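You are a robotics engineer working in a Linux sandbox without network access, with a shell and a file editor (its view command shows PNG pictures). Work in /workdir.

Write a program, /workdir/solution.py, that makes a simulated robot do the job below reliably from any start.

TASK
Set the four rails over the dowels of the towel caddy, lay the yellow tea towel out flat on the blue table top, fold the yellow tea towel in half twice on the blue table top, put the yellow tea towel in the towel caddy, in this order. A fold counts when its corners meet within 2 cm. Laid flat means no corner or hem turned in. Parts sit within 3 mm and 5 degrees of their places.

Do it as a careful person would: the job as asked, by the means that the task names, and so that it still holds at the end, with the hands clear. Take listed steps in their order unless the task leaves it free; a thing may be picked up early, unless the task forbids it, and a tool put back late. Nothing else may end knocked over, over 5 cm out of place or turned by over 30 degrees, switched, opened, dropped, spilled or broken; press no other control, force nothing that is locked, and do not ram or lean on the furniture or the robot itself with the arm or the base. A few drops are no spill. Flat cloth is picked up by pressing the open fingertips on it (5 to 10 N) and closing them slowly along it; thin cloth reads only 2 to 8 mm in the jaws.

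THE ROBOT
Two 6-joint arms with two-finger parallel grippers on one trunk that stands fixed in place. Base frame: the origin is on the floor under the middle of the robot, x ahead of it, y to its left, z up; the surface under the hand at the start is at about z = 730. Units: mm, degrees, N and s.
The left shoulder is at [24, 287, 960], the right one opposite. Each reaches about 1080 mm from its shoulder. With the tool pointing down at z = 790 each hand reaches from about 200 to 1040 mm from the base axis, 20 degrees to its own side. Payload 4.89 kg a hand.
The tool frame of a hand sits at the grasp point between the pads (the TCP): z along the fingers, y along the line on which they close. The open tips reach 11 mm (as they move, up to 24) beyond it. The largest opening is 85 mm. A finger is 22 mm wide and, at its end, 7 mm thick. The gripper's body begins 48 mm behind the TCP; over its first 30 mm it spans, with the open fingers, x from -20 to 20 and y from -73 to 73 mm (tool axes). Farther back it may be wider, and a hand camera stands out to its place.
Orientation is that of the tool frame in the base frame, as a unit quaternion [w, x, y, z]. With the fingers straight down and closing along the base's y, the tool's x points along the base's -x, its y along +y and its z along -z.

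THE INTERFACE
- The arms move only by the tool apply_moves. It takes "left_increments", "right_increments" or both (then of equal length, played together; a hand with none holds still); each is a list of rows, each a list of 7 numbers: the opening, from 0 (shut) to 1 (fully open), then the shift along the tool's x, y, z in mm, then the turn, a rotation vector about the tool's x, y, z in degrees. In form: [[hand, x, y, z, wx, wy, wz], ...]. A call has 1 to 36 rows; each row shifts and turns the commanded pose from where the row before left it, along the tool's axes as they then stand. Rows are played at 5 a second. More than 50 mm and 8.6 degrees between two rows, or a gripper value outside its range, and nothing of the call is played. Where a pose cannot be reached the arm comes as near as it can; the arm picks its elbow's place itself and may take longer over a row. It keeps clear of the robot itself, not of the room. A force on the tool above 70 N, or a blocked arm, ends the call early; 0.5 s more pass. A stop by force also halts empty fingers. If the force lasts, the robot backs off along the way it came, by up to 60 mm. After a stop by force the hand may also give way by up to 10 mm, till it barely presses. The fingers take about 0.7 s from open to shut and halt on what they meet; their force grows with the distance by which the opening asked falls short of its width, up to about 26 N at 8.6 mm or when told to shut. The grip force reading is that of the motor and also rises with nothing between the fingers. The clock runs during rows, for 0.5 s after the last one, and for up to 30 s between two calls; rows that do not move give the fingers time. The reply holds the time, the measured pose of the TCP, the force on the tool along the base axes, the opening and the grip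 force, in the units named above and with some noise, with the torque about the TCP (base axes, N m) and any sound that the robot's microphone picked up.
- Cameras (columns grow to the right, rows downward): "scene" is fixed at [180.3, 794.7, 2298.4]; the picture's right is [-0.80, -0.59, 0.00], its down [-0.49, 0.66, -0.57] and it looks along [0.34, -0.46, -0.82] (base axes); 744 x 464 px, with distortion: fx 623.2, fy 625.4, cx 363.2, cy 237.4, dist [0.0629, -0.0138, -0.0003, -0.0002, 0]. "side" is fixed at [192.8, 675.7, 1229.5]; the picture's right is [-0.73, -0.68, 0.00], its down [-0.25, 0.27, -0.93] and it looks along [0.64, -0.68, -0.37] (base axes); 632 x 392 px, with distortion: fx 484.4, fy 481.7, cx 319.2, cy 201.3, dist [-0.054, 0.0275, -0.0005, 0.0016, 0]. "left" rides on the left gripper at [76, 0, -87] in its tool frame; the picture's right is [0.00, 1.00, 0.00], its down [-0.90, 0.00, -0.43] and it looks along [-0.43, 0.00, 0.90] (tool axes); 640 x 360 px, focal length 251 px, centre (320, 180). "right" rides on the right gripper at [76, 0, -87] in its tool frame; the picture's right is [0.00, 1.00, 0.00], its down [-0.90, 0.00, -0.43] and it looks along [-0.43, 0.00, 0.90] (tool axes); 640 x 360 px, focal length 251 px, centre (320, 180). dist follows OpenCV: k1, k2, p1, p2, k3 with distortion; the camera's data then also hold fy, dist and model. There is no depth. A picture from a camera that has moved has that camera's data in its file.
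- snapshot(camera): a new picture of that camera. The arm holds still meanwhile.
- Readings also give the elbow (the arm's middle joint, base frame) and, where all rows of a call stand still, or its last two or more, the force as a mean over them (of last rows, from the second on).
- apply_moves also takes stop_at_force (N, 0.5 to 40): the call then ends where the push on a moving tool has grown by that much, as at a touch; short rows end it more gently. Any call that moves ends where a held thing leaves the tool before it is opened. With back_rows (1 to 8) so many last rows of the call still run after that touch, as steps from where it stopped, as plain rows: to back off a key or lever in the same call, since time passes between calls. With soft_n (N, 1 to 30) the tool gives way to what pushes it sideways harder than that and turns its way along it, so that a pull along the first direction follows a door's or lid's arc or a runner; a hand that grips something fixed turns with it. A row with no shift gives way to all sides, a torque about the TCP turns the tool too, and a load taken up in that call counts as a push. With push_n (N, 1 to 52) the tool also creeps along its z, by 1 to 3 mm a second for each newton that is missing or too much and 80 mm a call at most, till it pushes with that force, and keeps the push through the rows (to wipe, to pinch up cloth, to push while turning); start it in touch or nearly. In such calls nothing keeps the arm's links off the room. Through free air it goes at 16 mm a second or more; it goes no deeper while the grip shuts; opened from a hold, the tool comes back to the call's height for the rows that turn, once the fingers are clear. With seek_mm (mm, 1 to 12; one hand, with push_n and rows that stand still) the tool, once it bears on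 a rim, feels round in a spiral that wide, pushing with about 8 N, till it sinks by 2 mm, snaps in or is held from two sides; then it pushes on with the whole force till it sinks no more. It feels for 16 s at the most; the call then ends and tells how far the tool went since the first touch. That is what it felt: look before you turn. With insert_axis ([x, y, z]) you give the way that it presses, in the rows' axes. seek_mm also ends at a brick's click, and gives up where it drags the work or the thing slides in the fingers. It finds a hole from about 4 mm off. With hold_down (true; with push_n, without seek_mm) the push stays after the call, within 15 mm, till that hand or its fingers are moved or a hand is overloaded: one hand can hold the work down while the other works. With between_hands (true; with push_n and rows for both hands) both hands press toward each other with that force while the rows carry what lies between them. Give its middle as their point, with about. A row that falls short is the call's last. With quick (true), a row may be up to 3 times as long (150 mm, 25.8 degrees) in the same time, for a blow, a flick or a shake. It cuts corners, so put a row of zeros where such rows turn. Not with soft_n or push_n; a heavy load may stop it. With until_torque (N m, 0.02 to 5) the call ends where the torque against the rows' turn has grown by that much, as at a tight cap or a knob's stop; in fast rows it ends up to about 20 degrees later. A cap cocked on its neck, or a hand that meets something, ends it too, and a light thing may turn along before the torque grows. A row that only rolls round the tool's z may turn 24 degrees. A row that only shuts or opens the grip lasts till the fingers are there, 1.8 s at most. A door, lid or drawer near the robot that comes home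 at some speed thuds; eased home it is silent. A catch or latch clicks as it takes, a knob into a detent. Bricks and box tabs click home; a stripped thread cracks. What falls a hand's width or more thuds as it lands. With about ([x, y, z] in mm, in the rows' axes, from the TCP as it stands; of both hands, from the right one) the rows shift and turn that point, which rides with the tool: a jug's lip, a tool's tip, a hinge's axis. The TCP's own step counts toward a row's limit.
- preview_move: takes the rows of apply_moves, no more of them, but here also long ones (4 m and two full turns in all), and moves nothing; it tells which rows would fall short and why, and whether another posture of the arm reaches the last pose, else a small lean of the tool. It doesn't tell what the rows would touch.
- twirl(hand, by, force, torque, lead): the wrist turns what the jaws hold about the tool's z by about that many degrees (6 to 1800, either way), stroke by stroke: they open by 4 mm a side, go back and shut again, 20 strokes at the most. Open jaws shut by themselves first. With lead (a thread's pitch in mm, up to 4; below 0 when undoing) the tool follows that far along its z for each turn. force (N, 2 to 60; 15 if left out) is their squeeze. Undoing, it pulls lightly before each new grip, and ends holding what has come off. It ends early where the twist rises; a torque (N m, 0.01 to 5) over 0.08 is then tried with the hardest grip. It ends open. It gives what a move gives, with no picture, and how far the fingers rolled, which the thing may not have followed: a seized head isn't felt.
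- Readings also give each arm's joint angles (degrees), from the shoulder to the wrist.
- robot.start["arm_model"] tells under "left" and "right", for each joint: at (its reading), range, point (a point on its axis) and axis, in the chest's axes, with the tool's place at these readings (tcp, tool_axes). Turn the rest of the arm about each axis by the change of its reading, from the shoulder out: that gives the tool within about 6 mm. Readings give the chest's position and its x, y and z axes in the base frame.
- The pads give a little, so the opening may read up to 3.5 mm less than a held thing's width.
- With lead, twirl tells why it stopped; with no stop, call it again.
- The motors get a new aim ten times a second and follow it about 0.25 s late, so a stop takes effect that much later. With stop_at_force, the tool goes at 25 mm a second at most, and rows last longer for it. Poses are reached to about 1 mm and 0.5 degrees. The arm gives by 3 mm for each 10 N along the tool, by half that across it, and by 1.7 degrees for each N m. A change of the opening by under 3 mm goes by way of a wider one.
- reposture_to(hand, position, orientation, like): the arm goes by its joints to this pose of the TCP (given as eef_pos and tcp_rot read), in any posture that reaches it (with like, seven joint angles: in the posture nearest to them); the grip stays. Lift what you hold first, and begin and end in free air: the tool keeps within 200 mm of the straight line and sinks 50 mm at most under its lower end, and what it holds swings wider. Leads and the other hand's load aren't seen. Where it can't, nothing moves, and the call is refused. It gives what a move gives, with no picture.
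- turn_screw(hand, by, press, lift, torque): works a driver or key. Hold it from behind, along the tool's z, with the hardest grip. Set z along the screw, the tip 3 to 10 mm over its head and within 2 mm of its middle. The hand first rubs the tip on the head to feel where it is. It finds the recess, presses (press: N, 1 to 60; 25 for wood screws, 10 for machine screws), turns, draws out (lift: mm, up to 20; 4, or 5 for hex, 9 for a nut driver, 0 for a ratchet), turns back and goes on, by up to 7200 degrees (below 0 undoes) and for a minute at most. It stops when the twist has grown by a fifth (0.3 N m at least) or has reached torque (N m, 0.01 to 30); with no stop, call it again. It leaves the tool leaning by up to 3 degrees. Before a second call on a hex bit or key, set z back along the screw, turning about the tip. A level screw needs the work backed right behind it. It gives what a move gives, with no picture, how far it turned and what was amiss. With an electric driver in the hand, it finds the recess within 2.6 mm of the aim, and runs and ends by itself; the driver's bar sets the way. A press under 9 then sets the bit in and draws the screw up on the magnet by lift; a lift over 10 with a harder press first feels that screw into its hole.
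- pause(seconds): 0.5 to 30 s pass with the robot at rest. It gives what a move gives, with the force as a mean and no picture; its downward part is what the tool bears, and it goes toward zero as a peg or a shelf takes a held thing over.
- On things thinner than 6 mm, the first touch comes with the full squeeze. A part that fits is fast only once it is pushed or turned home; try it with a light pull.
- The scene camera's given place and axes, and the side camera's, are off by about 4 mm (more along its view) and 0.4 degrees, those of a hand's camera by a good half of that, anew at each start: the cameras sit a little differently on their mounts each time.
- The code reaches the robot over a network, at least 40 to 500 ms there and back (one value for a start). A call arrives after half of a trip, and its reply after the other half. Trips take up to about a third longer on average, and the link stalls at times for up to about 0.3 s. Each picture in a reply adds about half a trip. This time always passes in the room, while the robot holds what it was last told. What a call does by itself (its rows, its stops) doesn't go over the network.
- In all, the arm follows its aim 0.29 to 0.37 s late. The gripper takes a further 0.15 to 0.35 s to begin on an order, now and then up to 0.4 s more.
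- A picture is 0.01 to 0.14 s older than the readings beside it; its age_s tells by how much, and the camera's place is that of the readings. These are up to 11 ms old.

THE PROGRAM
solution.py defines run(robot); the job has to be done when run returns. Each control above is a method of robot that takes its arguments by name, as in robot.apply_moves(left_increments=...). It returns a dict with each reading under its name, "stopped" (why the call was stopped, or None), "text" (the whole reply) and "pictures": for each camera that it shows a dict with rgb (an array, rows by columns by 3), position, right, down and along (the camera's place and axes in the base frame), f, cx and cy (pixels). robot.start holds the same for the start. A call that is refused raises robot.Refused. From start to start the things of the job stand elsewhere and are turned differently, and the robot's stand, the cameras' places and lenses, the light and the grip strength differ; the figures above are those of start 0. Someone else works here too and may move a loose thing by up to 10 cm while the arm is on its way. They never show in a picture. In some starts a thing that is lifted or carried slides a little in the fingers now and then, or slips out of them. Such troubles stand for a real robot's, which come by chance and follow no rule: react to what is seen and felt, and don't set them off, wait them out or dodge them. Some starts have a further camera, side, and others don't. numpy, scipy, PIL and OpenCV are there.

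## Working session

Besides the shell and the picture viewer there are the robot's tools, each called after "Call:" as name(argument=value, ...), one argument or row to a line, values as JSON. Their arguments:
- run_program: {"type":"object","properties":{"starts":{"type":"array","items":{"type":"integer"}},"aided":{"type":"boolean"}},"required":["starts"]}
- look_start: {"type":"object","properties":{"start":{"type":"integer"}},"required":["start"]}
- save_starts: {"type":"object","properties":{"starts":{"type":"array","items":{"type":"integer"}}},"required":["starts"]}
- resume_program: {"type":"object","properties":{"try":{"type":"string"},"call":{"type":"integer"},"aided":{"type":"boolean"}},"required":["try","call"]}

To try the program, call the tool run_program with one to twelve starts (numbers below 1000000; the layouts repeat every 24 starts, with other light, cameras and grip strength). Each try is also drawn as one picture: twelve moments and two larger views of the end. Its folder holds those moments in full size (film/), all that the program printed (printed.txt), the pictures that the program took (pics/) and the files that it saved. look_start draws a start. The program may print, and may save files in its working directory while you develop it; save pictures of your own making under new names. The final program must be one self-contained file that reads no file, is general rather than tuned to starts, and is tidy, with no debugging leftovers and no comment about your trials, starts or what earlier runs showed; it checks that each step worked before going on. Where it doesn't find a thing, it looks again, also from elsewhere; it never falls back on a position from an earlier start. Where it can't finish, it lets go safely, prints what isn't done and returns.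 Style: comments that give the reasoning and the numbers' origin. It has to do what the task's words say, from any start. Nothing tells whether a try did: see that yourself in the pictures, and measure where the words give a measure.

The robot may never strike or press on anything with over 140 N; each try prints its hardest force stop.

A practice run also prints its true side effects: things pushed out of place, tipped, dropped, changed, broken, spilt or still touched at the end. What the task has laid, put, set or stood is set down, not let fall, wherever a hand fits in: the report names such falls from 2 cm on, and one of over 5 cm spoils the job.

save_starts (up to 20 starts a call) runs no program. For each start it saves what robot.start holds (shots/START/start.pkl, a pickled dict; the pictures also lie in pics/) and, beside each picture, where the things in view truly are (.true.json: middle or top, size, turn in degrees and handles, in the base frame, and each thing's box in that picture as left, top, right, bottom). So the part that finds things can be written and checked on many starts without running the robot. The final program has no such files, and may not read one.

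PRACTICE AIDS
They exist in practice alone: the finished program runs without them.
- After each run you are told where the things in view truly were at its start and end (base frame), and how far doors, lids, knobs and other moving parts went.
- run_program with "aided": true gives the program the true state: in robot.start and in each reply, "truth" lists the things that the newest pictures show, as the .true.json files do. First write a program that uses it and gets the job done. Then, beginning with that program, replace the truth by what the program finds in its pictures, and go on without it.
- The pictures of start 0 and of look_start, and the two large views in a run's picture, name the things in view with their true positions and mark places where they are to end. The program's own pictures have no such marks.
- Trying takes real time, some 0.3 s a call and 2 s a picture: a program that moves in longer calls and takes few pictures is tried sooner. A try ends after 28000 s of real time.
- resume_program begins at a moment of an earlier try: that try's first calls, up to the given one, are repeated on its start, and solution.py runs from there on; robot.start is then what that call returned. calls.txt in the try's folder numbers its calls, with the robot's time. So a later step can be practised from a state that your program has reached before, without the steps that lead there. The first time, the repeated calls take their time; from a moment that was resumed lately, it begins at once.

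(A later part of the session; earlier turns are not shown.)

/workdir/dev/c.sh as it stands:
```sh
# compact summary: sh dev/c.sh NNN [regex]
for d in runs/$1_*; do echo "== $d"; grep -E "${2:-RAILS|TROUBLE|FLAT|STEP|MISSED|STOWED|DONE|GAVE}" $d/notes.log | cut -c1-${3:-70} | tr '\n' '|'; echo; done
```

```bash
cd /workdir && cat dev/p4_outline.py dev/p2_vision.py
```

```text
# ---------------------------------------------------------------- seeing the towel

Corner = collections.namedtuple("Corner", "tip inward")


def largest_part(mask, weight=None):
    labels, count = ndimage.label(mask)
    sizes = ndimage.sum(mask if weight is None else weight, labels, np.arange(1, count + 1))
    return labels == 1 + np.argmax(sizes) if count else mask


def within(mask, radius):
    return ndimage.distance_transform_edt(~mask) <= radius if mask.any() else mask


class Top:
    """The free part of the blue table top, left of the caddy, as seen from above."""

    CELL = 2.0

    def __init__(self, view, middle, right):
        self.low = np.array([middle[0] - 400, right])
        plan = grid(self.low, middle + [340, 520], self.CELL)
        redness, yellowness = view.read(view.redness, plan, TABLE), view.read(view.yellowness, plan, TABLE)
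        # Against the blue in this very view, the grey floor is warmer by 0.35, and by 0.2 in its glare.
        warmth, seen = redness + yellowness, view.sees(plan, TABLE)
        warmth -= np.median(np.r_[warmth[seen & (warmth < 0.2)], 0])
        blue = largest_part(ndimage.binary_opening((warmth < 0.17) & seen, iterations=3))
        if blue.mean() < 0.15:
            raise Trouble("the blue table top is not to be seen")
        self.right = right
        # Where the towel covers the edge, the blue begins later; the edge is where most of it begins at once.
        begins = np.where(blue, plan[..., 0], np.inf).min(0)[blue.any(0)]
        together = np.abs(begins - begins[begins < begins.min() + 60, None]) < 3
        self.near = begins[together[together.sum(1).argmax()]].mean() - self.CELL / 2
        self.left = np.percentile(np.where(blue, plan[..., 1], -np.inf).max(1)[blue.any(1)], 70)
        inside = (plan[..., 0] > self.near + 3) & (plan[..., 1] < self.left - 6)
        # Only the back of the top is shared with other things, such as the leaflet.
        self.free = inside & ndimage.binary_fill_holes(within(yellowness > 0.5, 8) | blue | (plan[..., 0] < self.near + 360))
        self.free &= ~within(inside & ~self.free, 2)

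    def covers(self, xy):
        return ndimage.map_coordinates(self.free, np.moveaxis((xy - self.low) / self.CELL, -1, 0), order=0)

    def towel_in(self, view, distance):
        """Which pixels show the towel, when it is about this far from the camera."""
        pixels = grid((0, 0), view.clear.shape, 1.0)[..., ::-1]
        on_blue = self.covers(view.ground(pixels, TABLE))
        # Before the blue top, what is warm and bright and lies beside the yellow is one of the white stripes.
        # Elsewhere only the yellow itself tells the towel from paper and floor, and its lack of red from wood.
        pure = (view.yellowness > 0.58) & (view.yellowness - view.redness > 0.27)
        yellow = np.where(on_blue, view.yellowness > 0.46, pure) & (view.redness > 0.1) & (view.clear > 0)
        yellow = ndimage.binary_opening(yellow, iterations=2) | (yellow & ndimage.binary_erosion(on_blue, iterations=4))
        stripe = 14 * view.f / distance
        white = on_blue & (view.yellowness + view.redness > 0.25) & (view.light + view.redness > np.where(view.yellowness > 0.45, 0, 0.2))
        bridged = ~within(~within(yellow, stripe), stripe)
        mask = (bridged | (white & within(yellow, 1.8 * stripe))) & (view.clear > 0)
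        # Where a stripe crosses a narrow tip, the parts on either side still belong together.
        return ndimage.binary_fill_holes(mask & largest_part(within(mask, stripe), yellow))


def hanging_corners(view, mask, under, bite):
    """Where to grip the lowest corner of a towel that hangs `under` this xy, or None.

    One view gives only the ray; the point is where that ray passes the line the towel hangs on. Two corners
    may hang equally low, so further choices follow, which favour the one side and the other more and more.
    """
    rays = view.ray(np.argwhere(mask)[:, ::-1])
    ahead = under - view.position[:2]
    points = view.position + rays * (ahead @ ahead / (rays[:, :2] @ ahead))[:, None]
    points = points[np.linalg.norm(points[:, :2] - under, axis=1) < 160]
    if len(points) < 100:
        return None
    grips = []
    for bias in (0, 0.5, -0.5, 1.1, -1.1):
        tip = points[np.argmin(points[:, 2] + bias * points[:, :2] @ across(unit(ahead)))]
        near = points[np.linalg.norm(points - tip, axis=1) < 1.5 * bite]
        grips.append(tip + bite * unit(near.mean(0) - tip + UP))
    return grips


def stripe_slant(view, xy, radius):
    """Near 1 if the stripes around xy run from near left to far right, near -1 if they run the other way."""
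    plan = grid(xy - radius, xy + radius, 1.5)
    stripes = view.read(view.yellowness, plan, TABLE + 6)
    cloth = ndimage.binary_erosion(view.sees(plan, TABLE + 6) & (view.read(view.redness, plan, TABLE + 6) > 0.15), iterations=4)
    dx, dy = (ndimage.gaussian_filter(stripes, 2.0, order=o)[cloth] for o in ((1, 0), (0, 1)))
    return 2 * dx @ dy / (dx @ dx + dy @ dy + 1e-9)


def crossing(starts, points):
    """The point nearest to the rays from `starts` through `points`, and by how much they miss it."""
    flatten = [np.eye(3) - np.outer(unit(p - s), unit(p - s)) for s, p in zip(starts, points)]
    point = np.linalg.solve(sum(flatten), sum(F @ s for F, s in zip(flatten, starts)))
    return point, max(np.linalg.norm(F @ (point - s)) for F, s in zip(flatten, starts))


class Outline:
    """The lying towel as one view shows it, drawn on the plane at height z."""

    CELL = 1.5

    def __init__(self, view, top, z=TABLE + 3):
        self.plan = plan = grid((top.near - 90, top.right - 300), (top.near + 560, top.left + 200), self.CELL)
        mask = top.towel_in(view, 1.1 * (view.position[2] - z))
        self.mask = largest_part(view.read(mask, plan, z) > 0.5)
        self.points = plan[self.mask]
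        self.area = len(self.points) * self.CELL ** 2
        if self.area < 0.02 * TOWEL.prod():
            raise Trouble("the towel is not to be seen")
        self.whole = not (within(self.mask, 3) & ~view.sees(plan, z)).any()
        self.rim = plan[self.mask & ~ndimage.binary_erosion(self.mask)]

    def corner(self, outward):
        """The tip that stands out farthest this way, and the way in from it."""
        tip = self.rim[np.argmax(self.rim @ outward)]
        near = self.points[np.linalg.norm(self.points - tip, axis=1) < 55]
        return Corner(tip, unit(near.mean(0) - tip))

    def box(self):
        """Middle, heading of the longer side, and (length, width) of the smallest rectangle around it."""
        middle, size, angle = cv2.minAreaRect(self.rim.astype(np.float32))
        return np.array(middle), angle + (90 if size[1] > size[0] else 0), np.sort(size)[::-1]

    def axes(self):
        """The directions of that rectangle's sides that point most nearly ahead and to the left."""
        ahead = direction(wrap(self.box()[1], 90))
        return ahead, across(ahead)

    def side(self, outward):
        """The two ends, left first, of the side that faces the robot (-1) or away from it (1)."""
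        ahead, left = self.axes()
        return np.array([self.corner(s * left + 1.5 * outward * ahead).tip for s in (1, -1)])

    def hems(self):
        """The lengths of the far, near, left and right side, from tip to tip."""
        far, near = self.side(1), self.side(-1)
        return np.linalg.norm([far[0] - far[1], near[0] - near[1], *(far - near)], axis=1)

    def stray(self, *points):
        """How far the line through these points strays from the rim."""
        line = np.vstack([np.linspace(a, b, 60) for a, b in zip(points, points[1:])])
        return spatial.cKDTree(self.rim).query(line)[0].max()

    def slack(self):
        """How far the rectangle around the towel stands off from it; a turned-in corner or hem shows here."""
        corners = cv2.boxPoints(cv2.minAreaRect(self.rim.astype(np.float32)))
        return self.stray(*corners, corners[0])

    def bluntness(self):
        """How much the worst corner lacks of a right angle's tip, judged by the 70 mm of hem on either side."""
        ahead, left = self.axes()
        lacks = []
        for a, b in itertools.product((ahead, -ahead), (left, -left)):
            out = self.rim @ np.array([a, b]).T
            tip = out[np.argmax(out.sum(1))]
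            lacks.append((out[(out > tip - 70).all(1)].max(0) - tip).sum() / np.sqrt(2))
        return max(lacks)


# ---------------------------------------------------------------- seeing

TABLE = 730.0                          # height of the table top, as the task gives it
# Sizes of the things, in mm. The dowels stand 140 apart, half a rail's thickness inside each edge.
BOARD = np.array([316.0, 248.0])
BOARD_TOP = TABLE + 12
DOWEL_LENGTH = 14.0
RAIL_LENGTH, RAIL_THICK, RAIL_HEIGHT = 220.0, 16.0, 40.0
HOLE_PITCH = 140.0
TOWEL = np.array([496.0, 356.0])


def rotation2(degrees):
    return turn(UP, degrees)[:2, :2]


def across(v):
    return np.array([-v[1], v[0]])


class View:
    """One picture of a hand camera, with its geometry and its colours."""

    def __init__(self, picture, mount=np.zeros(6), table_colour=None, opening=FULL_OPENING):
        self.picture = picture
        self.rgb = np.asarray(picture["rgb"]).astype(np.float32)
        self.f, self.centre = picture["f"], np.array([picture["cx"], picture["cy"]]) - 0.5
        self.remount(mount)
        # The own fingers reach up to row 215; wide open, they leave a window between them.
        self.clear = np.zeros(self.rgb.shape[:2], np.float32)
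        self.clear[1:200, 1:-1] = 1
        if opening > 80:
            self.clear[200:330, 245:395] = 1
        # Colours are log ratios to the table's blue, which cancels each camera's cast and gain.
        soft = cv2.GaussianBlur(self.rgb, (0, 0), 0.8) + 4
        self.table_colour = self.bluest(soft) if table_colour is None else table_colour
        red, self.light, blue = np.moveaxis(np.log(soft / self.table_colour), 2, 0)
        self.redness, self.yellowness = red - self.light, self.light - blue

    def remount(self, mount):
        """Apply a correction (shift in mm, turn in degrees, camera axes) to the camera's given place."""
        axes = np.array([self.picture[k] for k in ("right", "down", "along")], float).T
        self.position = np.array(self.picture["position"], float) + axes @ mount[:3]
        self.axes = axes @ Rotation.from_rotvec(mount[3:], degrees=True).as_matrix()

    def bluest(self, soft):
        colours = soft[:200].reshape(-1, 3)
        warmth = np.log(colours[:, 0] / colours[:, 2])
        return np.median(colours[warmth < np.percentile(warmth, 12) + 0.1], axis=0)

    def pixel(self, xy, z):
        xy = np.asarray(xy, float)
        points = np.concatenate([xy, np.broadcast_to(z, xy.shape[:-1])[..., None]], axis=-1)
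        d = (points - self.position) @ self.axes
        return self.centre + self.f * d[..., :2] / np.maximum(d[..., 2:], 1e-3)

    def ray(self, uv):
        uv = (np.asarray(uv, float) - self.centre) / self.f
        return np.concatenate([uv, np.ones(uv.shape[:-1] + (1,))], axis=-1) @ self.axes.T

    def ground(self, uv, z):
        d = self.ray(uv)
        return self.position[:2] + d[..., :2] * (z - self.position[2]) / np.minimum(d[..., 2:], -1e-3)

    def read(self, image, xy, z):
        """An image's values where the points (xy, z) appear; zero outside the picture."""
        uv = self.pixel(xy, z)
        return ndimage.map_coordinates(image.astype(np.float32), [uv[..., 1], uv[..., 0]], order=1)

    def sees(self, xy, z):
        return self.read(self.clear, xy, z) > 0.99

    def hide_rail(self, middle, yaw, top, margin=0.0):
        """Take what a rail covers, and a margin round its foot, out of the usable part of the picture."""
        signs = np.array([[1, 1], [1, -1], [-1, -1], [-1, 1]])
        head, foot = (middle + signs * (np.array([RAIL_LENGTH, RAIL_THICK]) / 2 + m) @ rotation2(-yaw) for m in (0, margin))
        outline = np.vstack([self.pixel(head, top), self.pixel(foot, top - RAIL_HEIGHT)])
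        cv2.fillConvexPoly(self.clear, cv2.convexHull(np.clip(outline, -9999, 9999).round().astype(np.int32)), 0.0)

    # Against the table the board measures redness 0.4 and yellowness 0.55, a rail 0.45 and 0.35,
    # the towel 0.4 and 0.85. Glare and shade move these by some 0.15.
    def warm(self):
        return np.clip((self.redness + self.yellowness - 0.35) / 0.4, 0, 1)

    def paleness(self):
        return self.yellowness + 0.2 * self.light

    def brown(self, board):
        """How much each pixel looks like a rail, which is at least 0.24 less pale than the `board`."""
        return np.clip((self.redness - 0.15) / 0.17, 0, 1) * np.clip((board - self.paleness() - 0.07) / 0.14, 0, 1)


def grid(low, high, cell):
    """World xy of the cells of a plan view; rows run along x and columns along y."""
    return np.stack(np.meshgrid(*(np.arange(a, b, cell) for a, b in zip(low, high)), indexing="ij"), axis=-1)


def spot_patch(view, image, size, z, low=(560, -800), high=(960, 600), cell=4.0):
    """(x, y, yaw) and contrast of the rectangle of this size that stands out most from its rim."""
    reach = cell * np.ceil((np.linalg.norm(size) / 2 + 16) / cell)
    plan = grid(np.array(low) - reach, np.array(high) + reach, cell)
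    seen = view.sees(plan, z).astype(np.float32)
    values = view.read(image, plan, z) * seen
    allowed = ((plan >= low) & (plan <= high)).all(-1)
    cells = grid([-reach] * 2, [reach + 1] * 2, cell)

    def mean(part, least_seen):
        total, share = (cv2.filter2D(a, -1, part / part.sum()) for a in (values, seen))
        return total / np.maximum(share, least_seen)

    best, highest = np.zeros(3), -np.inf
    for yaw in np.arange(-90, 90, cell * 0.75):
        local = cells @ rotation2(yaw)
        outside = (np.abs(local) - np.array(size) / 2).max(-1)
        rim = (outside > 0) & (outside < 16)
        # Each half of the rim counts by itself, or the border of a large patch would pass too.
        rims = np.maximum(mean(rim & (local[..., 1] > 0), 0.4), mean(rim & (local[..., 1] < 0), 0.4))
        score = np.where(allowed, mean(outside < 0, 0.75) - rims, -np.inf)
        if score.max() > highest:
            best, highest = np.r_[plan.reshape(-1, 2)[score.argmax()], yaw], score.max()
    return best, highest


def board_edges(view, pose, search):
    """Pixels on the outline of the board's top within `search` mm of `pose`, and each one's side."""
    pixels, sides = [], []
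    steps = np.arange(-search - 3, search + 3.1, 0.25)
    for side in range(4):
        out = direction(pose[2] + 90 * side)
        half, span = BOARD[side % 2] / 2, BOARD[1 - side % 2] / 2
        along = np.arange(4 - span, span - 3, 2.0)
        along = along[np.abs(np.abs(along) - HOLE_PITCH / 2) > 9]
        lines = pose[:2] + along[:, None, None] * across(out) + (half + steps)[:, None] * out
        # Red falls off from the bright top both to the table and to the board's own side face.
        red = view.read(view.rgb[..., 0], lines, BOARD_TOP)
        pixel_mm = np.linalg.norm(at(pose[:2] + half * out, BOARD_TOP) - view.position) / view.f
        fall = -ndimage.gaussian_filter1d(red, 2.5 * pixel_mm, axis=1, order=1)
        wood = view.read(view.warm(), lines - 2 * pixel_mm * out, BOARD_TOP)
        for line, drop, on_board, seen in zip(lines, fall, wood, view.sees(lines, BOARD_TOP)):
            k = 12 + np.argmax(drop[12:-12])
            peak = np.clip(drop[k - 12:k + 13] - drop[k] / 2, 0, None)
            if seen[k - 12:k + 13].all() and seen[len(seen) // 2] and on_board[k - 12] > 0.5 and drop[k] * pixel_mm > 1.5:
                pixels.append(view.pixel(peak @ line[k - 12:k + 13] / peak.sum(), BOARD_TOP))
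                sides.append(side)
    return np.reshape(pixels, (-1, 2)), np.array(sides, int)


def edge_misfit(view, pose, pixels, sides):
    """How far outside the board's outline at `pose` the edge pixels lie, in pixels."""
    points = view.ground(pixels, BOARD_TOP)
    out = direction(pose[2] + 90 * sides).T
    distance = np.hypot(np.linalg.norm(points - view.position[:2], axis=1), view.position[2] - BOARD_TOP)
    return (((points - pose[:2]) * out).sum(1) - BOARD[sides % 2] / 2) * view.f / distance


def fit_board(views, pose, mount, free_mount=False, searches=(14, 5, 3)):
    """Fit the board's pose, and if asked the camera's mount, to its outline in these views.

    Also returns how many edge points agree with the result on each side, and their share of all.
    """
    x = np.r_[pose, mount, -0.2]
    prior = np.r_[pose, np.zeros(6), -0.2]
    # The task puts a hand camera's error at some 2.5 mm and 0.25 degrees; the last unknown is
    # the fraction of a pixel by which blur moves every edge.
    slack = np.r_[3, 3, 1, np.full(3, 2.5), np.full(3, 0.25), 0.2]
    free = np.r_[np.ones(3), np.full(7, free_mount)].astype(bool)
    for search in searches:
        edges = [board_edges(v, x[:3], search) for v in views]

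        def misfit(values):
            x[free] = values
            for v in views:
                v.remount(x[3:9])
            errors = [edge_misfit(v, x[:3], *e) - x[9] for v, e in zip(views, edges)]
            return np.concatenate([0.3 * (x - prior) / slack * free] + errors)

        fit = optimize.least_squares(misfit, x[free], loss="soft_l1" if search > 5 else "cauchy", f_scale=0.3)
        good = np.abs(misfit(fit.x)[len(x):]) < 0.7
    sides = np.concatenate([e[1] for e in edges])
    return x[:3], x[3:9], np.bincount(sides[good], minlength=4), good.sum() / max(len(good), 1)


def find_holes(view, z, low, high):
    """Middles and contrasts of the dark round spots, of a rail hole's size, on the plane at height z."""
    plan = grid(low, high, 1.0)
    light = view.read(np.log(view.rgb[..., 0] + 6), plan, z)
    xx, yy, xy = (9 * ndimage.gaussian_filter(light, 3.0, order=o) for o in ((2, 0), (0, 2), (1, 1)))
    # The smaller curvature is large in a pit only, not in the dark gap between two rails.
    pit = (xx + yy) / 2 - np.hypot((xx - yy) / 2, xy)
    pit *= ndimage.binary_erosion(view.sees(plan, z), iterations=5)
    holes = []
    for i, j in np.argwhere((pit == ndimage.maximum_filter(pit, 9)) & (pit > 0.04)):
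        near = np.s_[i - 4:i + 5, j - 4:j + 5]
        weight = np.clip(pit[near] - pit[i, j] / 2, 0, None)
        holes.append((np.tensordot(weight, plan[near], 2) / weight.sum(), pit[i, j]))
    return holes


Rail = collections.namedtuple("Rail", "middle yaw top")


def find_rails(view, z, low, high):
    """The upright rails whose tops are at z: two holes at the right pitch, joined by dark wood."""
    holes = find_holes(view, z, low, high)
    pairs = []
    for (i, (a, first)), (j, (b, second)) in itertools.combinations(enumerate(holes), 2):
        error = abs(np.linalg.norm(b - a) - HOLE_PITCH)
        if error > 4:
            continue
        along = unit(b - a)
        top = (a + b) / 2 + grid([-56, -4], [57, 5], 4.0) @ np.array([along, across(along)])
        rims = np.array([p + 7.5 * s * along for p in (a, b) for s in (-1, 1)])
        reddish = np.mean(view.read(view.redness, top, z) > 0.22)
        dark = np.median(view.read(view.light, top, z)) < 0 and np.median(view.read(view.yellowness, top, z)) < 0.55
        even = np.std(view.read(view.light, top, z))
        if reddish > 0.9 and dark and view.read(view.redness, rims, z).min() > 0.18:
            pairs.append((min(first, second) * (1 - error / 8) / (1 + 5 * even), i, j, (a + b) / 2, heading(along)))
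    rails, used = [], set()
    for score, i, j, middle, yaw in sorted(pairs, key=lambda pair: -pair[0]):
        if score > 0.045 and not {i, j} & used:
            used |= {i, j}
            rails.append(Rail(middle, wrap(yaw, 180), z))
    return rails


def held_hole(view, expected, along, z):
    """Middle of a held rail's hole near `expected`, by its rim: what shows through it may be dark or light."""
    centres = expected + grid([-16, -2], [16.1, 2.1], 0.25) @ np.array([along, across(along)])
    spokes = direction(np.arange(0, 360, 15)).T
    inner, outer = (np.stack([view.read(image, centres[:, :, None] + radius * spokes, z)
                              for image in (view.light, view.light + view.redness)]) for radius in (3.9, 5.1))
    # The share of the rim that shows a step in brightness: over 0.75 at a hole, under 0.45 on plain wood.
    score = np.minimum(np.abs(outer - inner).max(0) / 0.15, 1).mean(-1)
    return centres[score > 0.93 * score.max()].mean(0) if score.max() > 0.58 else None


def held_top(view, middle, along, z):
    """Height of a held rail's top, expected near z, from how wide it looks below the camera."""
    steps = np.arange(5, 11.5, 0.1)
    spine = middle + np.r_[-84:-77, -62:-36][:, None, None] * along
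    half = []
    for side in (-1, 1):
        lines = spine + side * steps[:, None] * across(along)
        colours = np.stack([view.read(np.log(view.rgb[..., k] + 8), lines, z) for k in range(3)], axis=-1)
        change = np.linalg.norm(ndimage.gaussian_filter1d(colours, 3, axis=1, order=1), axis=-1)
        half.append(steps[change.argmax(1)])
    return view.position[2] - (view.position[2] - z) * RAIL_THICK / np.median(half[0] + half[1])
```

```bash
cd /workdir && cat dev/p3_rails.py
```

```text
# ---------------------------------------------------------------- looking around

def slot(caddy, side):
    """A rail's place on a side of the board (0 far, 1 left, 2 near, 3 right)."""
    middle = caddy[:2] + direction(caddy[2] + 90 * side) * (BOARD[side % 2] - RAIL_THICK) / 2
    return Rail(middle, caddy[2] + (0 if side % 2 else 90), BOARD_TOP + RAIL_HEIGHT)


class Station:
    """The arms together with what has been learnt about their cameras and about the caddy."""

    # Offset from the caddy, height and heading of the views that calibrate each camera.
    LOOKS = {"left": [((0, 0), 450, 0), ((0, 0), 370, -90), ((-70, 50), 240, 0), ((0, 20), 400, 70), ((0, 150), 400, 0)],
             "right": [((0, 0), 450, 0), ((0, 0), 370, -90), ((-70, 0), 230, 0), ((0, 0), 370, 90), ((0, 0), 420, 160),
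                       ((0, -150), 400, 0)]}

    def __init__(self, robot):
        self.robot = robot
        self.arms = Arms(robot)
        self.mount = {h: np.zeros(6) for h in HANDS}
        self.table_colour = {h: None for h in HANDS}
        self.caddy = None              # x, y, yaw of the board
        self.railed = set()            # the sides that have their rail

    def view(self, hand):
        reply = self.robot.snapshot(camera=hand)
        self.arms.now.update(reply)
        view = View(reply["pictures"][hand], self.mount[hand], self.table_colour[hand], self.arms.width(hand))
        self.table_colour[hand] = view.table_colour
        return view

    def look(self, hand, xy, height, yaw=0.0, tilt=0.0):
        """A view from `height` over the table, with xy in the middle of the part that the fingers leave free."""
        # With the tool pointing down, that middle is 11.3 degrees ahead of the vertical.
        R = facing(yaw, tilt)
        p = at(xy - direction(yaw) * height * np.tan(np.radians(11.3 + tilt)), TABLE + height) - R @ CAMERA
        self.arms.go(hand, p, self.arms.lean(hand, p, R), FULL_OPENING, rest=1 + (tilt > 0))
        return self.view(hand)

    def park(self, hand):
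        self.arms.rise(hand, TABLE + 200)
        self.arms.go(hand, [560, 430 if hand == "left" else -430, TABLE + 330], DOWN)

    def caddy_by_rails(self, view):
        """The caddy's pose that explains the holes of most set rails, or None."""
        last = self.caddy
        rails = find_rails(view, BOARD_TOP + RAIL_HEIGHT, last[:2] - 280, last[:2] + 280)

        def poses(near, mm, degrees):
            """The poses close to this one that would put a set rail where one is seen."""
            for side, rail in itertools.product(self.railed, rails):
                yaw = near[2] + wrap(rail.yaw - slot(near, side).yaw, 180)
                xy = rail.middle - slot(np.array([0, 0, yaw]), side).middle
                if np.linalg.norm(xy - near[:2]) < mm and abs(yaw - near[2]) < degrees:
                    yield np.r_[xy, yaw]

        groups = [list(poses(pose, 6, 3)) for pose in poses(last, 140, 40)]
        best = max(groups, key=lambda group: len(group) - np.linalg.norm(group[0] - last) / 200, default=[])
        # One rail of several could as well be a loose one, unless it is just where it was.
        enough = best and (len(best) >= min(len(self.railed), 2) or np.linalg.norm(best[0] - last) < 3)
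        return np.median(best, axis=0) if enough else None

    def caddy_in(self, view, hand):
        """The caddy's pose in this view, or None. Set rails hide the edges, so their holes stand in."""
        bare = copy.copy(view)
        bare.clear = view.clear.copy()
        if self.railed:
            guess = self.caddy_by_rails(view)
            NOTE("byrails", guess)
            if guess is None or len(self.railed) == 4:
                return guess
            for side in self.railed:
                bare.hide_rail(*slot(guess, side))
        else:
            guess, contrast = spot_patch(view, view.warm(), BOARD, BOARD_TOP)
            if contrast < 0.4:
                return None
        pose, _, support, share = fit_board([bare], guess, self.mount[hand], searches=(4, 3) if self.railed else (14, 5, 3))
        NOTE("fit", guess.round(1), pose.round(2), support, round(share, 2))
        both_ways = self.railed or min(support[::2].sum(), support[1::2].sum()) >= 20
        return pose if both_ways and support.sum() >= 30 and share > 0.55 else None

    def find_caddy(self, hand="right"):
        """Check that the caddy is where it was; if it is not, search the table for it."""
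        nearby = (((0, 0), 500), ((70, -30), 540), ((-60, 30), 480), ((110, 0), 380))
        known = [] if self.caddy is None else [(self.caddy[:2] + offset, height) for offset, height in nearby]
        for xy, height in known + [((790, -150), 520), ((790, 50), 580), ((830, -350), 580)]:
            view = self.look(hand, np.array(xy), height)
            pose = self.caddy_in(view, hand)
            if pose is not None:
                # One picture is less exact than the calibration, so only a clear shift counts.
                if self.caddy is None or np.abs((pose - self.caddy) * [1, 1, 2.5]).max() > 1.5:
                    self.caddy = pose
                return view
        raise Trouble("the towel caddy is not to be seen")

    def calibrate(self, hand):
        """Correct a camera's mount: the bare board must come out the same from every side and height."""
        for _ in range(3):
            self.park("left")
            self.find_caddy()
            if hand == "left":
                self.park("right")
            views = [self.look(hand, self.caddy[:2] + offset, height, yaw) for offset, height, yaw in self.LOOKS[hand]]
            pose, mount, support, share = fit_board(views, self.caddy, self.mount[hand], free_mount=True)
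            NOTE("CAL", hand, pose.round(2), mount.round(2), support, round(share, 2))
            if support.min() >= 50 and share >= 0.85:
                self.caddy, self.mount[hand] = pose, mount
                return
        print("The %s camera's views of the caddy disagree; its given place is used as it is." % hand)


# ---------------------------------------------------------------- the rails

RAIL_OPENING = 28.0                    # leaves 6 mm a side and still fits between rails 16 mm apart
RAIL_CLEAR = BOARD_TOP + 2 * RAIL_HEIGHT + 8       # a carried rail's top, to pass 8 mm over the set ones


class Rails:
    """Sets the four rails with the right hand, which has both the rails and the caddy in reach."""

    def __init__(self, station):
        self.station, self.arms = station, station.arms
        self.shifts = itertools.cycle((0, -35, 35))        # a fallen rail is tried at another spot each time

    def run(self):
        station = self.station
        for _ in range(16):
            side = next(s for s in (0, 2, 1, 3) if s not in station.railed)
            try:
                rail = self.next_rail()
                if rail is not None:
                    self.set_rail(rail, side)
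            except Trouble as trouble:
                print("rails:", str(trouble)[:90], N[0])
                self.free_hands()
            if len(station.railed) == 4:
                return
        raise Trouble("only %d of the four rails are set" % len(station.railed))

    def on_board(self, xy, margin=0.0):
        caddy = self.station.caddy
        return (np.abs((xy - caddy[:2]) @ rotation2(caddy[2])) < BOARD / 2 + margin).all()

    def loose_rails(self, view):
        """The rails that stand on the table or on the board, other than those that are set."""
        caddy = self.station.caddy
        rails = [r for r in find_rails(view, TABLE + RAIL_HEIGHT, (560, -820), (1040, caddy[1] + 300))
                 if r.middle[0] < 960 and not self.on_board(r.middle, 12)]
        for r in find_rails(view, BOARD_TOP + RAIL_HEIGHT, caddy[:2] - 200, caddy[:2] + 200):
            if self.on_board(r.middle) and all(np.linalg.norm(r.middle - slot(caddy, s).middle) > 15 for s in self.station.railed):
                rails.append(r)
        return rails

    def next_rail(self):
        """A standing rail, measured from close above. A fallen one is stood up first, giving None."""
        station = self.station
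        wanted = 4 - len(station.railed)
        views, standing = [], []
        for offset in (None, (-30, -280), (90, -380), (-60, -420), (50, -30)):
            views.append(station.find_caddy() if offset is None else station.look("right", station.caddy[:2] + offset, 420))
            standing += [r for r in self.loose_rails(views[-1]) if all(np.linalg.norm(r.middle - s.middle) > 15 for s in standing)]
            if len(standing) >= wanted:
                break
        else:
            fallen = self.fallen_rail(views, standing + [slot(station.caddy, s) for s in station.railed])
            if fallen is not None:
                return self.stand_up(fallen)
        NOTE("standing", len(standing), "views", len(views))
        # Nearest first, so that no rail is carried over another.
        for rough in sorted(standing, key=lambda r: abs(r.middle[1] - station.caddy[1])):
            for rail in self.loose_rails(station.look("right", rough.middle, 310, rough.yaw)):
                if np.linalg.norm(rail.middle - rough.middle) < 15:
                    return rail
        raise Trouble("no loose rail is to be seen")

    def tilt_for(self, *rails):
        return self.arms.tilt_for([("right", at(r.middle, r.top), r.yaw) for r in rails], most=30)

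    def pick(self, rail, tilt):
        """Grip a standing rail by its middle; returns the height of the TCP over the rail's top."""
        arms, R = self.arms, facing(rail.yaw, tilt)
        along = direction(rail.yaw)
        arms.follow({"right": [(at(rail.middle, rail.top + 70), R, RAIL_OPENING), (at(rail.middle, rail.top + 32),)]})
        arms.trim("right", at(rail.middle, rail.top + 32), R, within=1.0)
        if held_hole(self.station.view("right"), rail.middle - along * HOLE_PITCH / 2, along, rail.top) is None:
            raise Trouble("the rail is no longer where it was seen")
        # The pads then cover two thirds of the rail's height; a tipped hand stays higher for its camera's sake.
        if arms.go("right", at(rail.middle, rail.top - 4 + tilt / 4), step=8, stop_at_force=6):
            raise Trouble("the fingers met something beside the rail")
        arms.go("right", opening=0)
        if abs(arms.width("right") - RAIL_THICK) > 3:
            raise Trouble("the fingers did not close on a rail")
        return arms.pose("right")[0][2] - rail.top

    def in_hand(self, over):
        """Where the held rail's middle and top are, from the TCP; it may have slid since it was gripped."""
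        view = self.station.view("right")
        if self.arms.width("right") < RAIL_THICK / 2:
            raise Slipped("the rail has left the fingers")
        p, R = self.arms.pose("right")
        along = unit(-R[:2, 0])
        top = held_top(view, p[:2], along, p[2] - over)
        NOTE("slide", round(top - (p[2] - over), 1))
        top = top if abs(top - (p[2] - over)) > 2 else p[2] - over
        hole = held_hole(view, p[:2] - along * HOLE_PITCH / 2, along, top)
        if hole is None:
            raise Trouble("the rail has slid too far in the fingers")
        return along * ((hole - p[:2]) @ along + HOLE_PITCH / 2), p[2] - top

    def set_rail(self, rail, side):
        arms, caddy = self.arms, self.station.caddy
        place = slot(caddy, side)
        tilt = self.tilt_for(rail, place)
        over = self.pick(rail, tilt)
        R = facing(place.yaw, tilt)
        # The rail turns over the middle of the board and comes to its dowels low and from inside,
        # away from the leaflet and from the table's edge.
        inside = place.middle + 45 * unit(caddy[:2] - place.middle)
        way = [rail.middle, caddy[:2], inside] if side % 2 == 0 else [rail.middle, inside]
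        arms.follow({"right": [(at(xy, RAIL_CLEAR + over), R if k else None) for k, xy in enumerate(way)]}, step=24)
        for seek in (4, 7):
            offset, over = self.in_hand(over)
            xy, seat = place.middle - offset, place.top + over
            hover = seat + DOWEL_LENGTH + 6
            arms.follow({"right": [(at(inside, hover),), (at(xy, hover),)]}, step=16)
            arms.trim("right", at(xy, hover), R)
            arms.go("right", at(xy, seat - 3), step=4, stop_at_force=4)
            NOTE("side", side, "tilt", tilt, "off", offset.round(1), "contact", (arms.pose("right")[0] - at(xy, seat)).round(1))
            if arms.pose("right")[0][2] > seat + 4:
                arms.press("right", 15, seek_mm=seek)
                NOTE("  seek", (arms.pose("right")[0] - at(xy, seat)).round(1))
            if abs(arms.pose("right")[0][2] - seat) < 6:
                break
            arms.follow({"right": [(at(arms.aim["right"][0], hover),), (at(inside, hover), R)]}, step=12)
        else:
            raise Trouble("the rail did not find its dowels")
        arms.press("right", 20, rows=5)
        place = place._replace(middle=arms.pose("right")[0][:2] + offset)      # a seek may drag the caddy along
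        arms.go("right", arms.aim["right"][0] + 3 * UP, opening=RAIL_OPENING)
        arms.rise("right", place.top + 70)
        self.check_seat(place)
        self.station.railed.add(side)

    def check_seat(self, place):
        inward = unit(self.station.caddy[:2] - place.middle)
        for shift, height in ((25, 330), (80, 400)):
            view = self.station.look("right", place.middle + shift * inward, height, place.yaw)
            for r in find_rails(view, place.top, place.middle - 130, place.middle + 130):
                NOTE("  seat", (r.middle - place.middle).round(1), round(wrap(r.yaw - place.yaw, 180), 1))
                if np.linalg.norm(r.middle - place.middle) < 5 and abs(wrap(r.yaw - place.yaw, 180)) < 3:
                    return
        raise Trouble("the rail is not seen in its place")

    def put_on_board(self, hand, xy, opening):
        """Put a held rail down on the board, which is flat, free and far from the table's edges."""
        arms, caddy = self.arms, self.station.caddy
        tilt = np.degrees(np.arcsin(-arms.aim[hand][1][2, 0]))
        arms.rise(hand, RAIL_CLEAR + 5, step=24)
        arms.go(hand, at(xy, RAIL_CLEAR + 5), facing(caddy[2], tilt), step=24)
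        arms.go(hand, at(xy, BOARD_TOP + 10), step=6, stop_at_force=4)
        arms.go(hand, arms.aim[hand][0] + UP, opening=opening)
        arms.rise(hand, RAIL_CLEAR + 40)

    def free_hands(self):
        """After trouble: set down what is still held, and get clear."""
        arms = self.arms
        for hand in HANDS:
            with contextlib.suppress(Trouble):
                if arms.opening[hand] == 0 and arms.width(hand) > RAIL_THICK / 2:
                    spot = self.station.caddy[:2] + [-10, 45 if hand == "left" else 0]
                    self.put_on_board(hand, spot, arms.width(hand) + 12)
            arms.get_clear(hand, RAIL_CLEAR + 60)
        self.station.park("left")

    def fallen_rail(self, views, upright):
        """(x, y, yaw) of the brown bar that is none of the upright rails, or None."""
        caddy = self.station.caddy
        board = np.median(views[0].read(views[0].paleness(), caddy[:2] + grid((-100, -90), (101, 91), 5.0), BOARD_TOP))

        def bar(view, low, high, cell):
            for rail in upright:
                view.hide_rail(*rail, margin=12)                    # its shadow looks just as brown
            return spot_patch(view, view.brown(board), (RAIL_LENGTH, RAIL_HEIGHT), TABLE + RAIL_THICK + 6, low, high, cell)

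        bars = [bar(view, (600, -760), (950, caddy[1] + 200), 4.0) for view in views]
        NOTE("bars", *[np.r_[b[0], round(b[1], 2)] for b in bars])
        for rough, _ in sorted(bars, key=lambda b: -b[1])[:3]:
            view = self.station.look("right", rough[:2], 380, rough[2])
            pose, contrast = bar(view, rough[:2] - 30, rough[:2] + 30, 2.0)
            NOTE("fallen", rough, pose, round(contrast, 2))
            if contrast > 0.35:
                return pose
        return None

    def pick_lying(self, pose, shift, tilt=0):
        """Grip a fallen rail across its width, `shift` from its middle."""
        arms = self.arms
        grip, R = pose[:2] + shift * direction(pose[2]), facing(pose[2], tilt)
        arms.follow({"right": [(at(grip, TABLE + 130), R, 60), (at(grip, TABLE + 85),)]})
        arms.go("right", at(grip, TABLE + 10), step=6, stop_at_force=4)
        if arms.pose("right")[0][2] > TABLE + 60:                   # shutting here could lift a set rail off
            raise Trouble("the fingers met something beside the fallen rail")
        arms.go("right", arms.aim["right"][0] + 5 * UP)
        arms.go("right", opening=0)
        NOTE("lying", arms.pose("right")[0], arms.width("right"))
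        if not RAIL_THICK - 3 < arms.width("right") < RAIL_HEIGHT + 6:
            arms.go("right", opening=60)
            raise Trouble("the fallen rail was not caught")

    def stand_up(self, pose):
        """Bring a fallen rail to the middle of the board, where it lies flat, and roll it upright there."""
        arms, caddy = self.arms, self.station.caddy
        if np.abs((pose - caddy) * [1, 1, 2]).max() > 45:
            if pose[1] > -400 and pose[2] < -45:
                pose = pose + [0, 0, 180]          # across the table, the hand can only tip away from its shoulder
            self.pick_lying(pose, next(self.shifts), self.tilt_for(Rail(pose[:2], pose[2], TABLE + 30)))
            return self.put_on_board("right", caddy[:2], arms.width("right") + 14)
        self.pick_lying(pose, 45)
        if arms.width("right") < RAIL_HEIGHT - 5:
            return self.put_on_board("right", caddy[:2] + [45, 0], RAIL_OPENING)
        # Each hand gives half of the quarter roll by leaning toward the other. The rail's middle lies
        # 17 mm beyond the giving TCP; the taking hand grips 4 mm below the face that is to be the top.
        middle = at(caddy[:2] + [-15, 45], RAIL_CLEAR)
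        ahead = np.array([1.0, 0.0, 0.0])
        giving, taking = turn(ahead, 45) @ DOWN, turn(ahead, -45) @ DOWN
        give = middle + 45 * ahead - 17 * giving[:, 2]
        take = middle - 40 * ahead - 16 * taking[:, 2]
        arms.follow({"left": [(take - 200 * taking[:, 2], taking, 40)]})
        arms.rise("right", RAIL_CLEAR, step=24)
        arms.follow({"right": [(give, giving)]}, step=24)
        arms.go("left", take - 45 * taking[:, 2])
        arms.go("left", take, step=8, stop_at_force=6)
        arms.go("left", opening=0)
        NOTE("handover", arms.width("left"), arms.force("left"), arms.pose("left")[0] - take, arms.pose("right")[0] - give)
        if abs(arms.width("left") - RAIL_THICK) > 4:
            arms.follow({"left": [(None, None, 40), (take - 200 * taking[:, 2],)]})
            raise Trouble("the left hand missed the rail")
        arms.go("right", opening=60)
        arms.go("right", give - 200 * giving[:, 2])
        self.put_on_board("left", middle[:2] - 40 * ahead[:2], RAIL_OPENING)
        self.station.park("left")
```

```bash
cd /workdir && ls runs | tail -14 && sh dev/c.sh 051 "STEP|TROUBLE|far|STOWED|DONE|END|top|FLAT" 700 2>&1 | head -60
```

```text
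049_start48
050_start43
051_start49
051_start50
051_start51
051_start52
051_start53
051_start54
051_start55
051_start56
051_start57
051_start58
051_start59
051_start60
== runs/051_start49
[123] top 585 100 748|[208] FLAT 428.6|[208] STEP first_fold|[234] STEP second_fold|[246] far [[868.0, 376.0], [885.0, 197.0]]|[248] far [868. 373.]|[250] TROUBLE right hand out of reach, approached as far as the arm can: row 3 (row 3: joint 3 at its end (1 is at the shoul|[264] top 584 69 749|[344] FLAT 754.5|[344] STEP first_fold|[370] STEP second_fold|[382] far [[860.0, 342.0], [866.0, 168.0]]|[384] far [860. 342.]|[402] STEP stow|[422] STOWED -13.3|[422] TROUBLE the towel does not lie folded inside the caddy|[434] top 584 69 749|[513] TROUBLE two opposite corners were not found|[528] END|
== runs/051_start50
[127] top 586 99 745|[227] FLAT 434.8|[227] STEP first_fold|[253] STEP second_fold|[265] far [[877.0, 369.0], [879.0, 195.0]]|[267] far [876. 368.]|[269] TROUBLE stopped in row 6 (right hand): the force on the tool passed its limit at 73 N (the readings are from after the|[283] top 585 86 746|[369] TROUBLE two opposite corners were not found|[440] TROUBLE two opposite corners were not found|[554] FLAT 1099.6|[554] STEP first_fold|[570] END|
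== runs/051_start51
[159] top 583 99 749|[259] FLAT 568.3|[259] STEP first_fold|[285] STEP second_fold|[297] far [[879.0, 366.0], [880.0, 195.0]]|[299] far [877. 366.]|[301] TROUBLE stopped in row 6 (right hand): the force on the tool passed its limit at 82 N (the readings are from after the|[315] top 584 93 749|[402] TROUBLE two opposite corners were not found|[500] END|
== runs/051_start52
[128] top 584 -1 647|[260] FLAT 561.3|[260] STEP first_fold|[286] STEP second_fold|[298] far [[879.0, 272.0], [879.0, 98.0]]|[300] far [879. 271.]|[318] STEP stow|[338] STOWED -17.9|[348] DONE 800.3|
== runs/051_start53
[129] top 585 100 750|[223] FLAT 463.0|[223] STEP first_fold|[249] STEP second_fold|[261] far [[877.0, 361.0], [885.0, 185.0]]|[263] far [877. 361.]|[281] STEP stow|[301] STOWED 12.8|[301] TROUBLE the towel does not lie folded inside the caddy|[313] top 586 115 749|[321] TROUBLE the towel is not in the fingers|[390] TROUBLE the hanging corner could not be gripped|[548] END|
== runs/051_start54
[131] top 586 -2 648|[232] FLAT 436.3|[232] STEP first_fold|[258] STEP second_fold|[270] far [[866.0, 276.0], [875.0, 102.0]]|[272] far [866. 274.]|[290] STEP stow|[310] STOWED -0.1|[320] DONE 643.4|
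== runs/051_start55
[220] top 585 -3 649|[334] FLAT 649.8|[334] STEP first_fold|[360] STEP second_fold|[372] far [[872.0, 264.0], [879.0, 87.0]]|[374] far [872. 266.]|[392] STEP stow|[412] STOWED -14.5|[422] DONE 860.5|
== runs/051_start56
[130] top 586 101 749|[231] FLAT 473.3|[231] STEP first_fold|[257] STEP second_fold|[269] far [[874.0, 378.0], [880.0, 204.0]]|[271] far [874. 377.]|[273] TROUBLE right hand out of reach, approached as far as the arm can: row 3 (row 3: joint 3 at its end (1 is at the shoul|[287] top 585 81 749|[370] TROUBLE the towel has been pulled out of the fingers|[467] FLAT 1024.4|[467] STEP first_fold|[493] STEP second_fold|[505] far [[875.0, 345.0], [876.0, 170.0]]|[507] far [875. 345.]|[515] END|
== runs/051_start57
[127] top 586 -1 649|[211] FLAT 407.1|[211] STEP first_fold|[237] STEP second_fold|[249] far [[869.0, 261.0], [872.0, 90.0]]|[251] far [871. 261.]|[269] STEP stow|[289] STOWED -10.9|[299] DONE 624.1|
== runs/051_start58
[122] top 584 99 749|[341] TROUBLE stopped in row 9 (right hand): the held thing left the tool; the commanded pose is now the measured one|[450] FLAT 1024.3|[450] STEP first_fold|[476] STEP second_fold|[488] far [[868.0, 366.0], [868.0, 199.0]]|[490] far [866. 378.]|[494] END|
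== runs/051_start59
[198] top 582 -100 550|[254] TROUBLE the towel has been pulled out of the fingers|[344] FLAT 667.3|[344] STEP first_fold|[370] STEP second_fold|[382] far [[867.0, 260.0], [872.0, 90.0]]|[384] far [867. 261.]|[402] STEP stow|[416] TROUBLE the hands met something|[430] top 582 -100 550|[546] FLAT 1132.8|[546] STEP first_fold|[552] END|
== runs/051_start60
[123] top 585 99 747|[221] FLAT 414.5|[221] STEP first_fold|[247] STEP second_fold|[259] far [[864.0, 366.0], [876.0, 192.0]]|[261] far [864. 367.]|[267] TROUBLE the towel's corners do not meet|[279] top 589 104 746|[450] FLAT 954.0|[450] STEP first_fold|[476] STEP second_fold|[488] far [[884.0, 378.0], [892.0, 204.0]]|[490] far [881. 378.]|[492] TROUBLE right hand out of reach, approached as far as the arm can: row 3 (row 3: joint 3 at its end (1 is at the shoul|[506] top 588 64 746|[532] END|
```

```bash
cd /workdir && cat dev/g.sh dev/c.sh dev/ex26.py dev/off.py && sh dev/g.sh runs/051_start50 240 262
```

```text
# moves of a run between two calls: sh dev/g.sh runs/dir a b
python3 - "$@" <<'P'
import sys,re
s,a,b=sys.argv[1],int(sys.argv[2]),int(sys.argv[3])
for l in open(s+'/moves.log'):
    m=re.search(r'\] \S+ \S+ (\S+) (\d+) ',l)
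    if m and a<=int(m[2])<=b and (len(sys.argv)<5 or l.startswith(sys.argv[4])): print(l[:135].rstrip())
P
# compact summary: sh dev/c.sh NNN [regex]
for d in runs/$1_*; do echo "== $d"; grep -E "${2:-RAILS|TROUBLE|FLAT|STEP|MISSED|STOWED|DONE|GAVE}" $d/notes.log | cut -c1-${3:-70} | tr '\n' '|'; echo; done
def main(robot):
    st=Station(robot); ST[0]=st; a=st.arms
    c=Cloth.__new__(Cloth); c.station=st; c.arms=a
    for gy in (284,310):
      middle=np.array([700.,388+gy-284]); goal=np.array([845.,gy]); angle=90
      paths={h: [(middle + np.sin(k * np.pi / 2) * (goal - middle) + arm * direction((1 - k) * angle), -k * angle) for k in np.linspace(0, 1, 7)] for h, arm in (("left", 90), ("right", -160))}
      tilt=a.tilt_for([(h, at(xy, TABLE + TIPS), yaw) for h, path in paths.items() for xy, yaw in path], most=40); print('tilt',tilt)
      for h in HANDS: st.park(h)
      try:
        a.follow({h:[c.reach(h,xy,105,facing(yaw,tilt)) for xy,yaw in paths[h]] for h in HANDS},step=30)
        print([np.degrees(np.arccos(-a.aim[h][1][2,2])).round() for h in HANDS])
        for up in (20,40,60,90,130,200):
            xy,yaw=paths['right'][-1]
            a.follow({'right':[c.reach('right',xy,105+up,facing(yaw,tilt))]}); print('ok',up)
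      except Trouble as e: print(e)
      st.park('left')
import glob,re,json,sys
exec(open('/workdir/dev/p1_motion.py').read()); exec(open('/workdir/dev/p2_vision.py').read()); exec(open('/workdir/dev/p3_rails.py').read()); exec(open('/workdir/dev/p4_outline.py').read())
sys.path.insert(0,'/workdir/dev')
from mont import mont
np.set_printoptions(suppress=True,linewidth=200)
def NOTE(*a): pass
def load(p):
    j=json.load(open(p[:-4]+'.json')); j['rgb']=cv2.imread(p)[...,::-1]; return j
class Run:
    def __init__(s,d):
        s.d=d; s.notes=open(d+'/notes.log').read().split('\n')
        s.calls=[int(l.split()[0]) for l in open(d+'/calls.txt') if 'snapshot' in l and l[0].isdigit()]
        s.ps=[p for p in sorted(glob.glob(d+'/pics/*.png'),key=lambda p:int(p.split('/')[-1].split('_')[0])) if not p.split('/')[-1].startswith('000')]
        s.mount={h:np.zeros(6) for h in HANDS}; s.col={}
        for l in s.notes:
            if ' CAL ' in l: s.mount[l.split()[2]]=np.array(re.findall(r'\[([^\]]*)\]',l)[2].split(),float)
        for h in HANDS:
            p=next((p for p in s.ps if p.endswith(h+'.png')),None)
            if p: s.col[h]=View(load(p)).table_colour
    def path(s,call): return s.ps[s.calls.index(call)]
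    def view(s,call,opening=85):
        p=s.path(call); h=p.split('_')[-1][:-4]
        return View(load(p),s.mount[h],s.col[h],opening)
def tcp(v):
    j=v.picture; r,d,a=(np.array(j[k]) for k in ('right','down','along'))
    z=-0.43*d+0.9*a; x=-0.9*d-0.43*a; R=np.array([unit(x),r,unit(z)]).T
    return np.array(j['position'])-R@CAMERA,R
left 0.3 [806.  617.3 880. ] [807.1, 616.1, 877.2] [-0.1, -1.0, 0.1] 20.2 0.2 469.9 240
right 0.5 [802.1 154.1 879.5] [802.8, 154.5, 876.4] [-0.6, -0.7, -0.7] 20.1 0.0 469.9 240
right 0.6 [802.1 154.1 930. ] [802.8, 154.6, 925.8] [0.3, 0.0, -0.5] 20.1 0.1 470.9 241
right 0.5 [ 560. -430. 1060.] [562.5, -430.8, 1058.5] [0.1, -0.4, -0.1] 20.1 0.1 474.4 242
left 0.3 [ 724.1  387.2 1243. ] [724.4, 387.3, 1240.4] [0.6, 0.0, 0.0] 85.2 0.0 477.4 243
left 0.4 [702.8 483.  784. ] [703.2, 482.7, 784.9] [-0.3, 0.4, 0.5] 0.0 26.6 481.8 245
right 0.5 [700.3 231.2 783.9] [700.6, 230.9, 780.6] [0.2, -0.3, 1.2] 0.0 26.2 481.8 245
left 0.4 [702.8 483.  729. ] [704.1, 482.3, 756.1] [0.6, 0.1, 2.1] 0.0 26.0 484.0 246 stopped in row 7 (left hand): the force on the to
right 1.3 [701.2 232.1 729. ] [701.0, 231.3, 756.4] [-0.3, 0.3, -0.2] 0.0 26.5 485.9 247 stopped in row 6 (right hand): the force on th
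left 0.3 [936.  284.2 755.6] [935.9, 284.8, 755.8] [-0.3, 1.6, 4.6] 0.0 26.9 492.6 248
right 0.2 [682.7 280.5 755.4] [682.1, 280.2, 757.2] [0.7, -1.3, 3.9] 0.0 26.1 492.6 248
left 0.4 [936.  284.2 844. ] [935.5, 284.0, 840.4] [-0.2, -0.2, 0.1] 0.0 26.6 493.7 249
right 0.0 [682.7 280.5 843.5] [683.8, 280.4, 840.4] [1.5, -0.7, -1.3] 0.0 26.7 493.7 249
right 0.1 [682.7 280.5 930. ] [684.4, 279.3, 929.2] [-0.2, -0.4, 0.8] 0.0 26.6 494.8 250
right 0.5 [ 560. -430. 1060.] [560.7, -430.8, 1056.3] [-0.1, 0.5, -0.7] 0.0 27.2 498.8 251
left 0.3 [ 724.1  387.2 1243. ] [724.1, 387.7, 1240.6] [-0.4, 0.1, -0.3] 85.0 0.0 501.9 252
left 0.6 [658.7 276.1 784. ] [658.9, 276.6, 783.5] [-0.7, 0.0, 0.3] 85.0 0.1 505.1 254
left 0.6 [658.7 276.1 729. ] [658.8, 275.8, 743.0] [0.4, -1.1, 2.3] 85.2 0.6 507.8 255 stopped in row 9 (left hand): the force on the t
left 0.7 [625.  272.5 742.5] [625.4, 272.8, 742.7] [1.2, -1.3, 4.0] 85.2 1.1 509.0 256
left 0.4 [625.  272.5 844. ] [625.0, 273.3, 843.1] [0.4, 0.5, 0.7] 84.9 0.0 510.3 257
left 0.4 [628.3 272.5 961.6] [630.9, 273.9, 959.5] [0.5, 0.3, 0.1] 84.9 0.1 511.7 258
left 0.7 [554.5 351.1 723. ] [551.1, 349.7, 723.1] [0.4, -0.4, 0.6] 73.9 0.1 516.3 260
right 0.4 [554.5 198.4 723. ] [553.5, 199.9, 723.4] [-0.2, 0.6, 0.4] 73.6 0.1 516.3 260
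left 0.7 [593.5 351.1 725. ] [594.8, 351.3, 725.4] [0.8, 0.5, -0.1] 73.9 0.1 517.7 261
right 0.4 [593.5 198.4 725. ] [593.7, 197.6, 724.5] [-0.8, 0.8, 0.3] 73.6 0.0 517.7 261
left 0.7 [592.5 351.1 774. ] [593.9, 351.3, 774.2] [-0.7, 0.8, -0.1] 73.9 0.0 520.6 262
right 0.4 [592.5 198.4 774. ] [592.6, 197.5, 773.1] [0.0, 0.6, 0.6] 73.6 0.0 520.6 262
```

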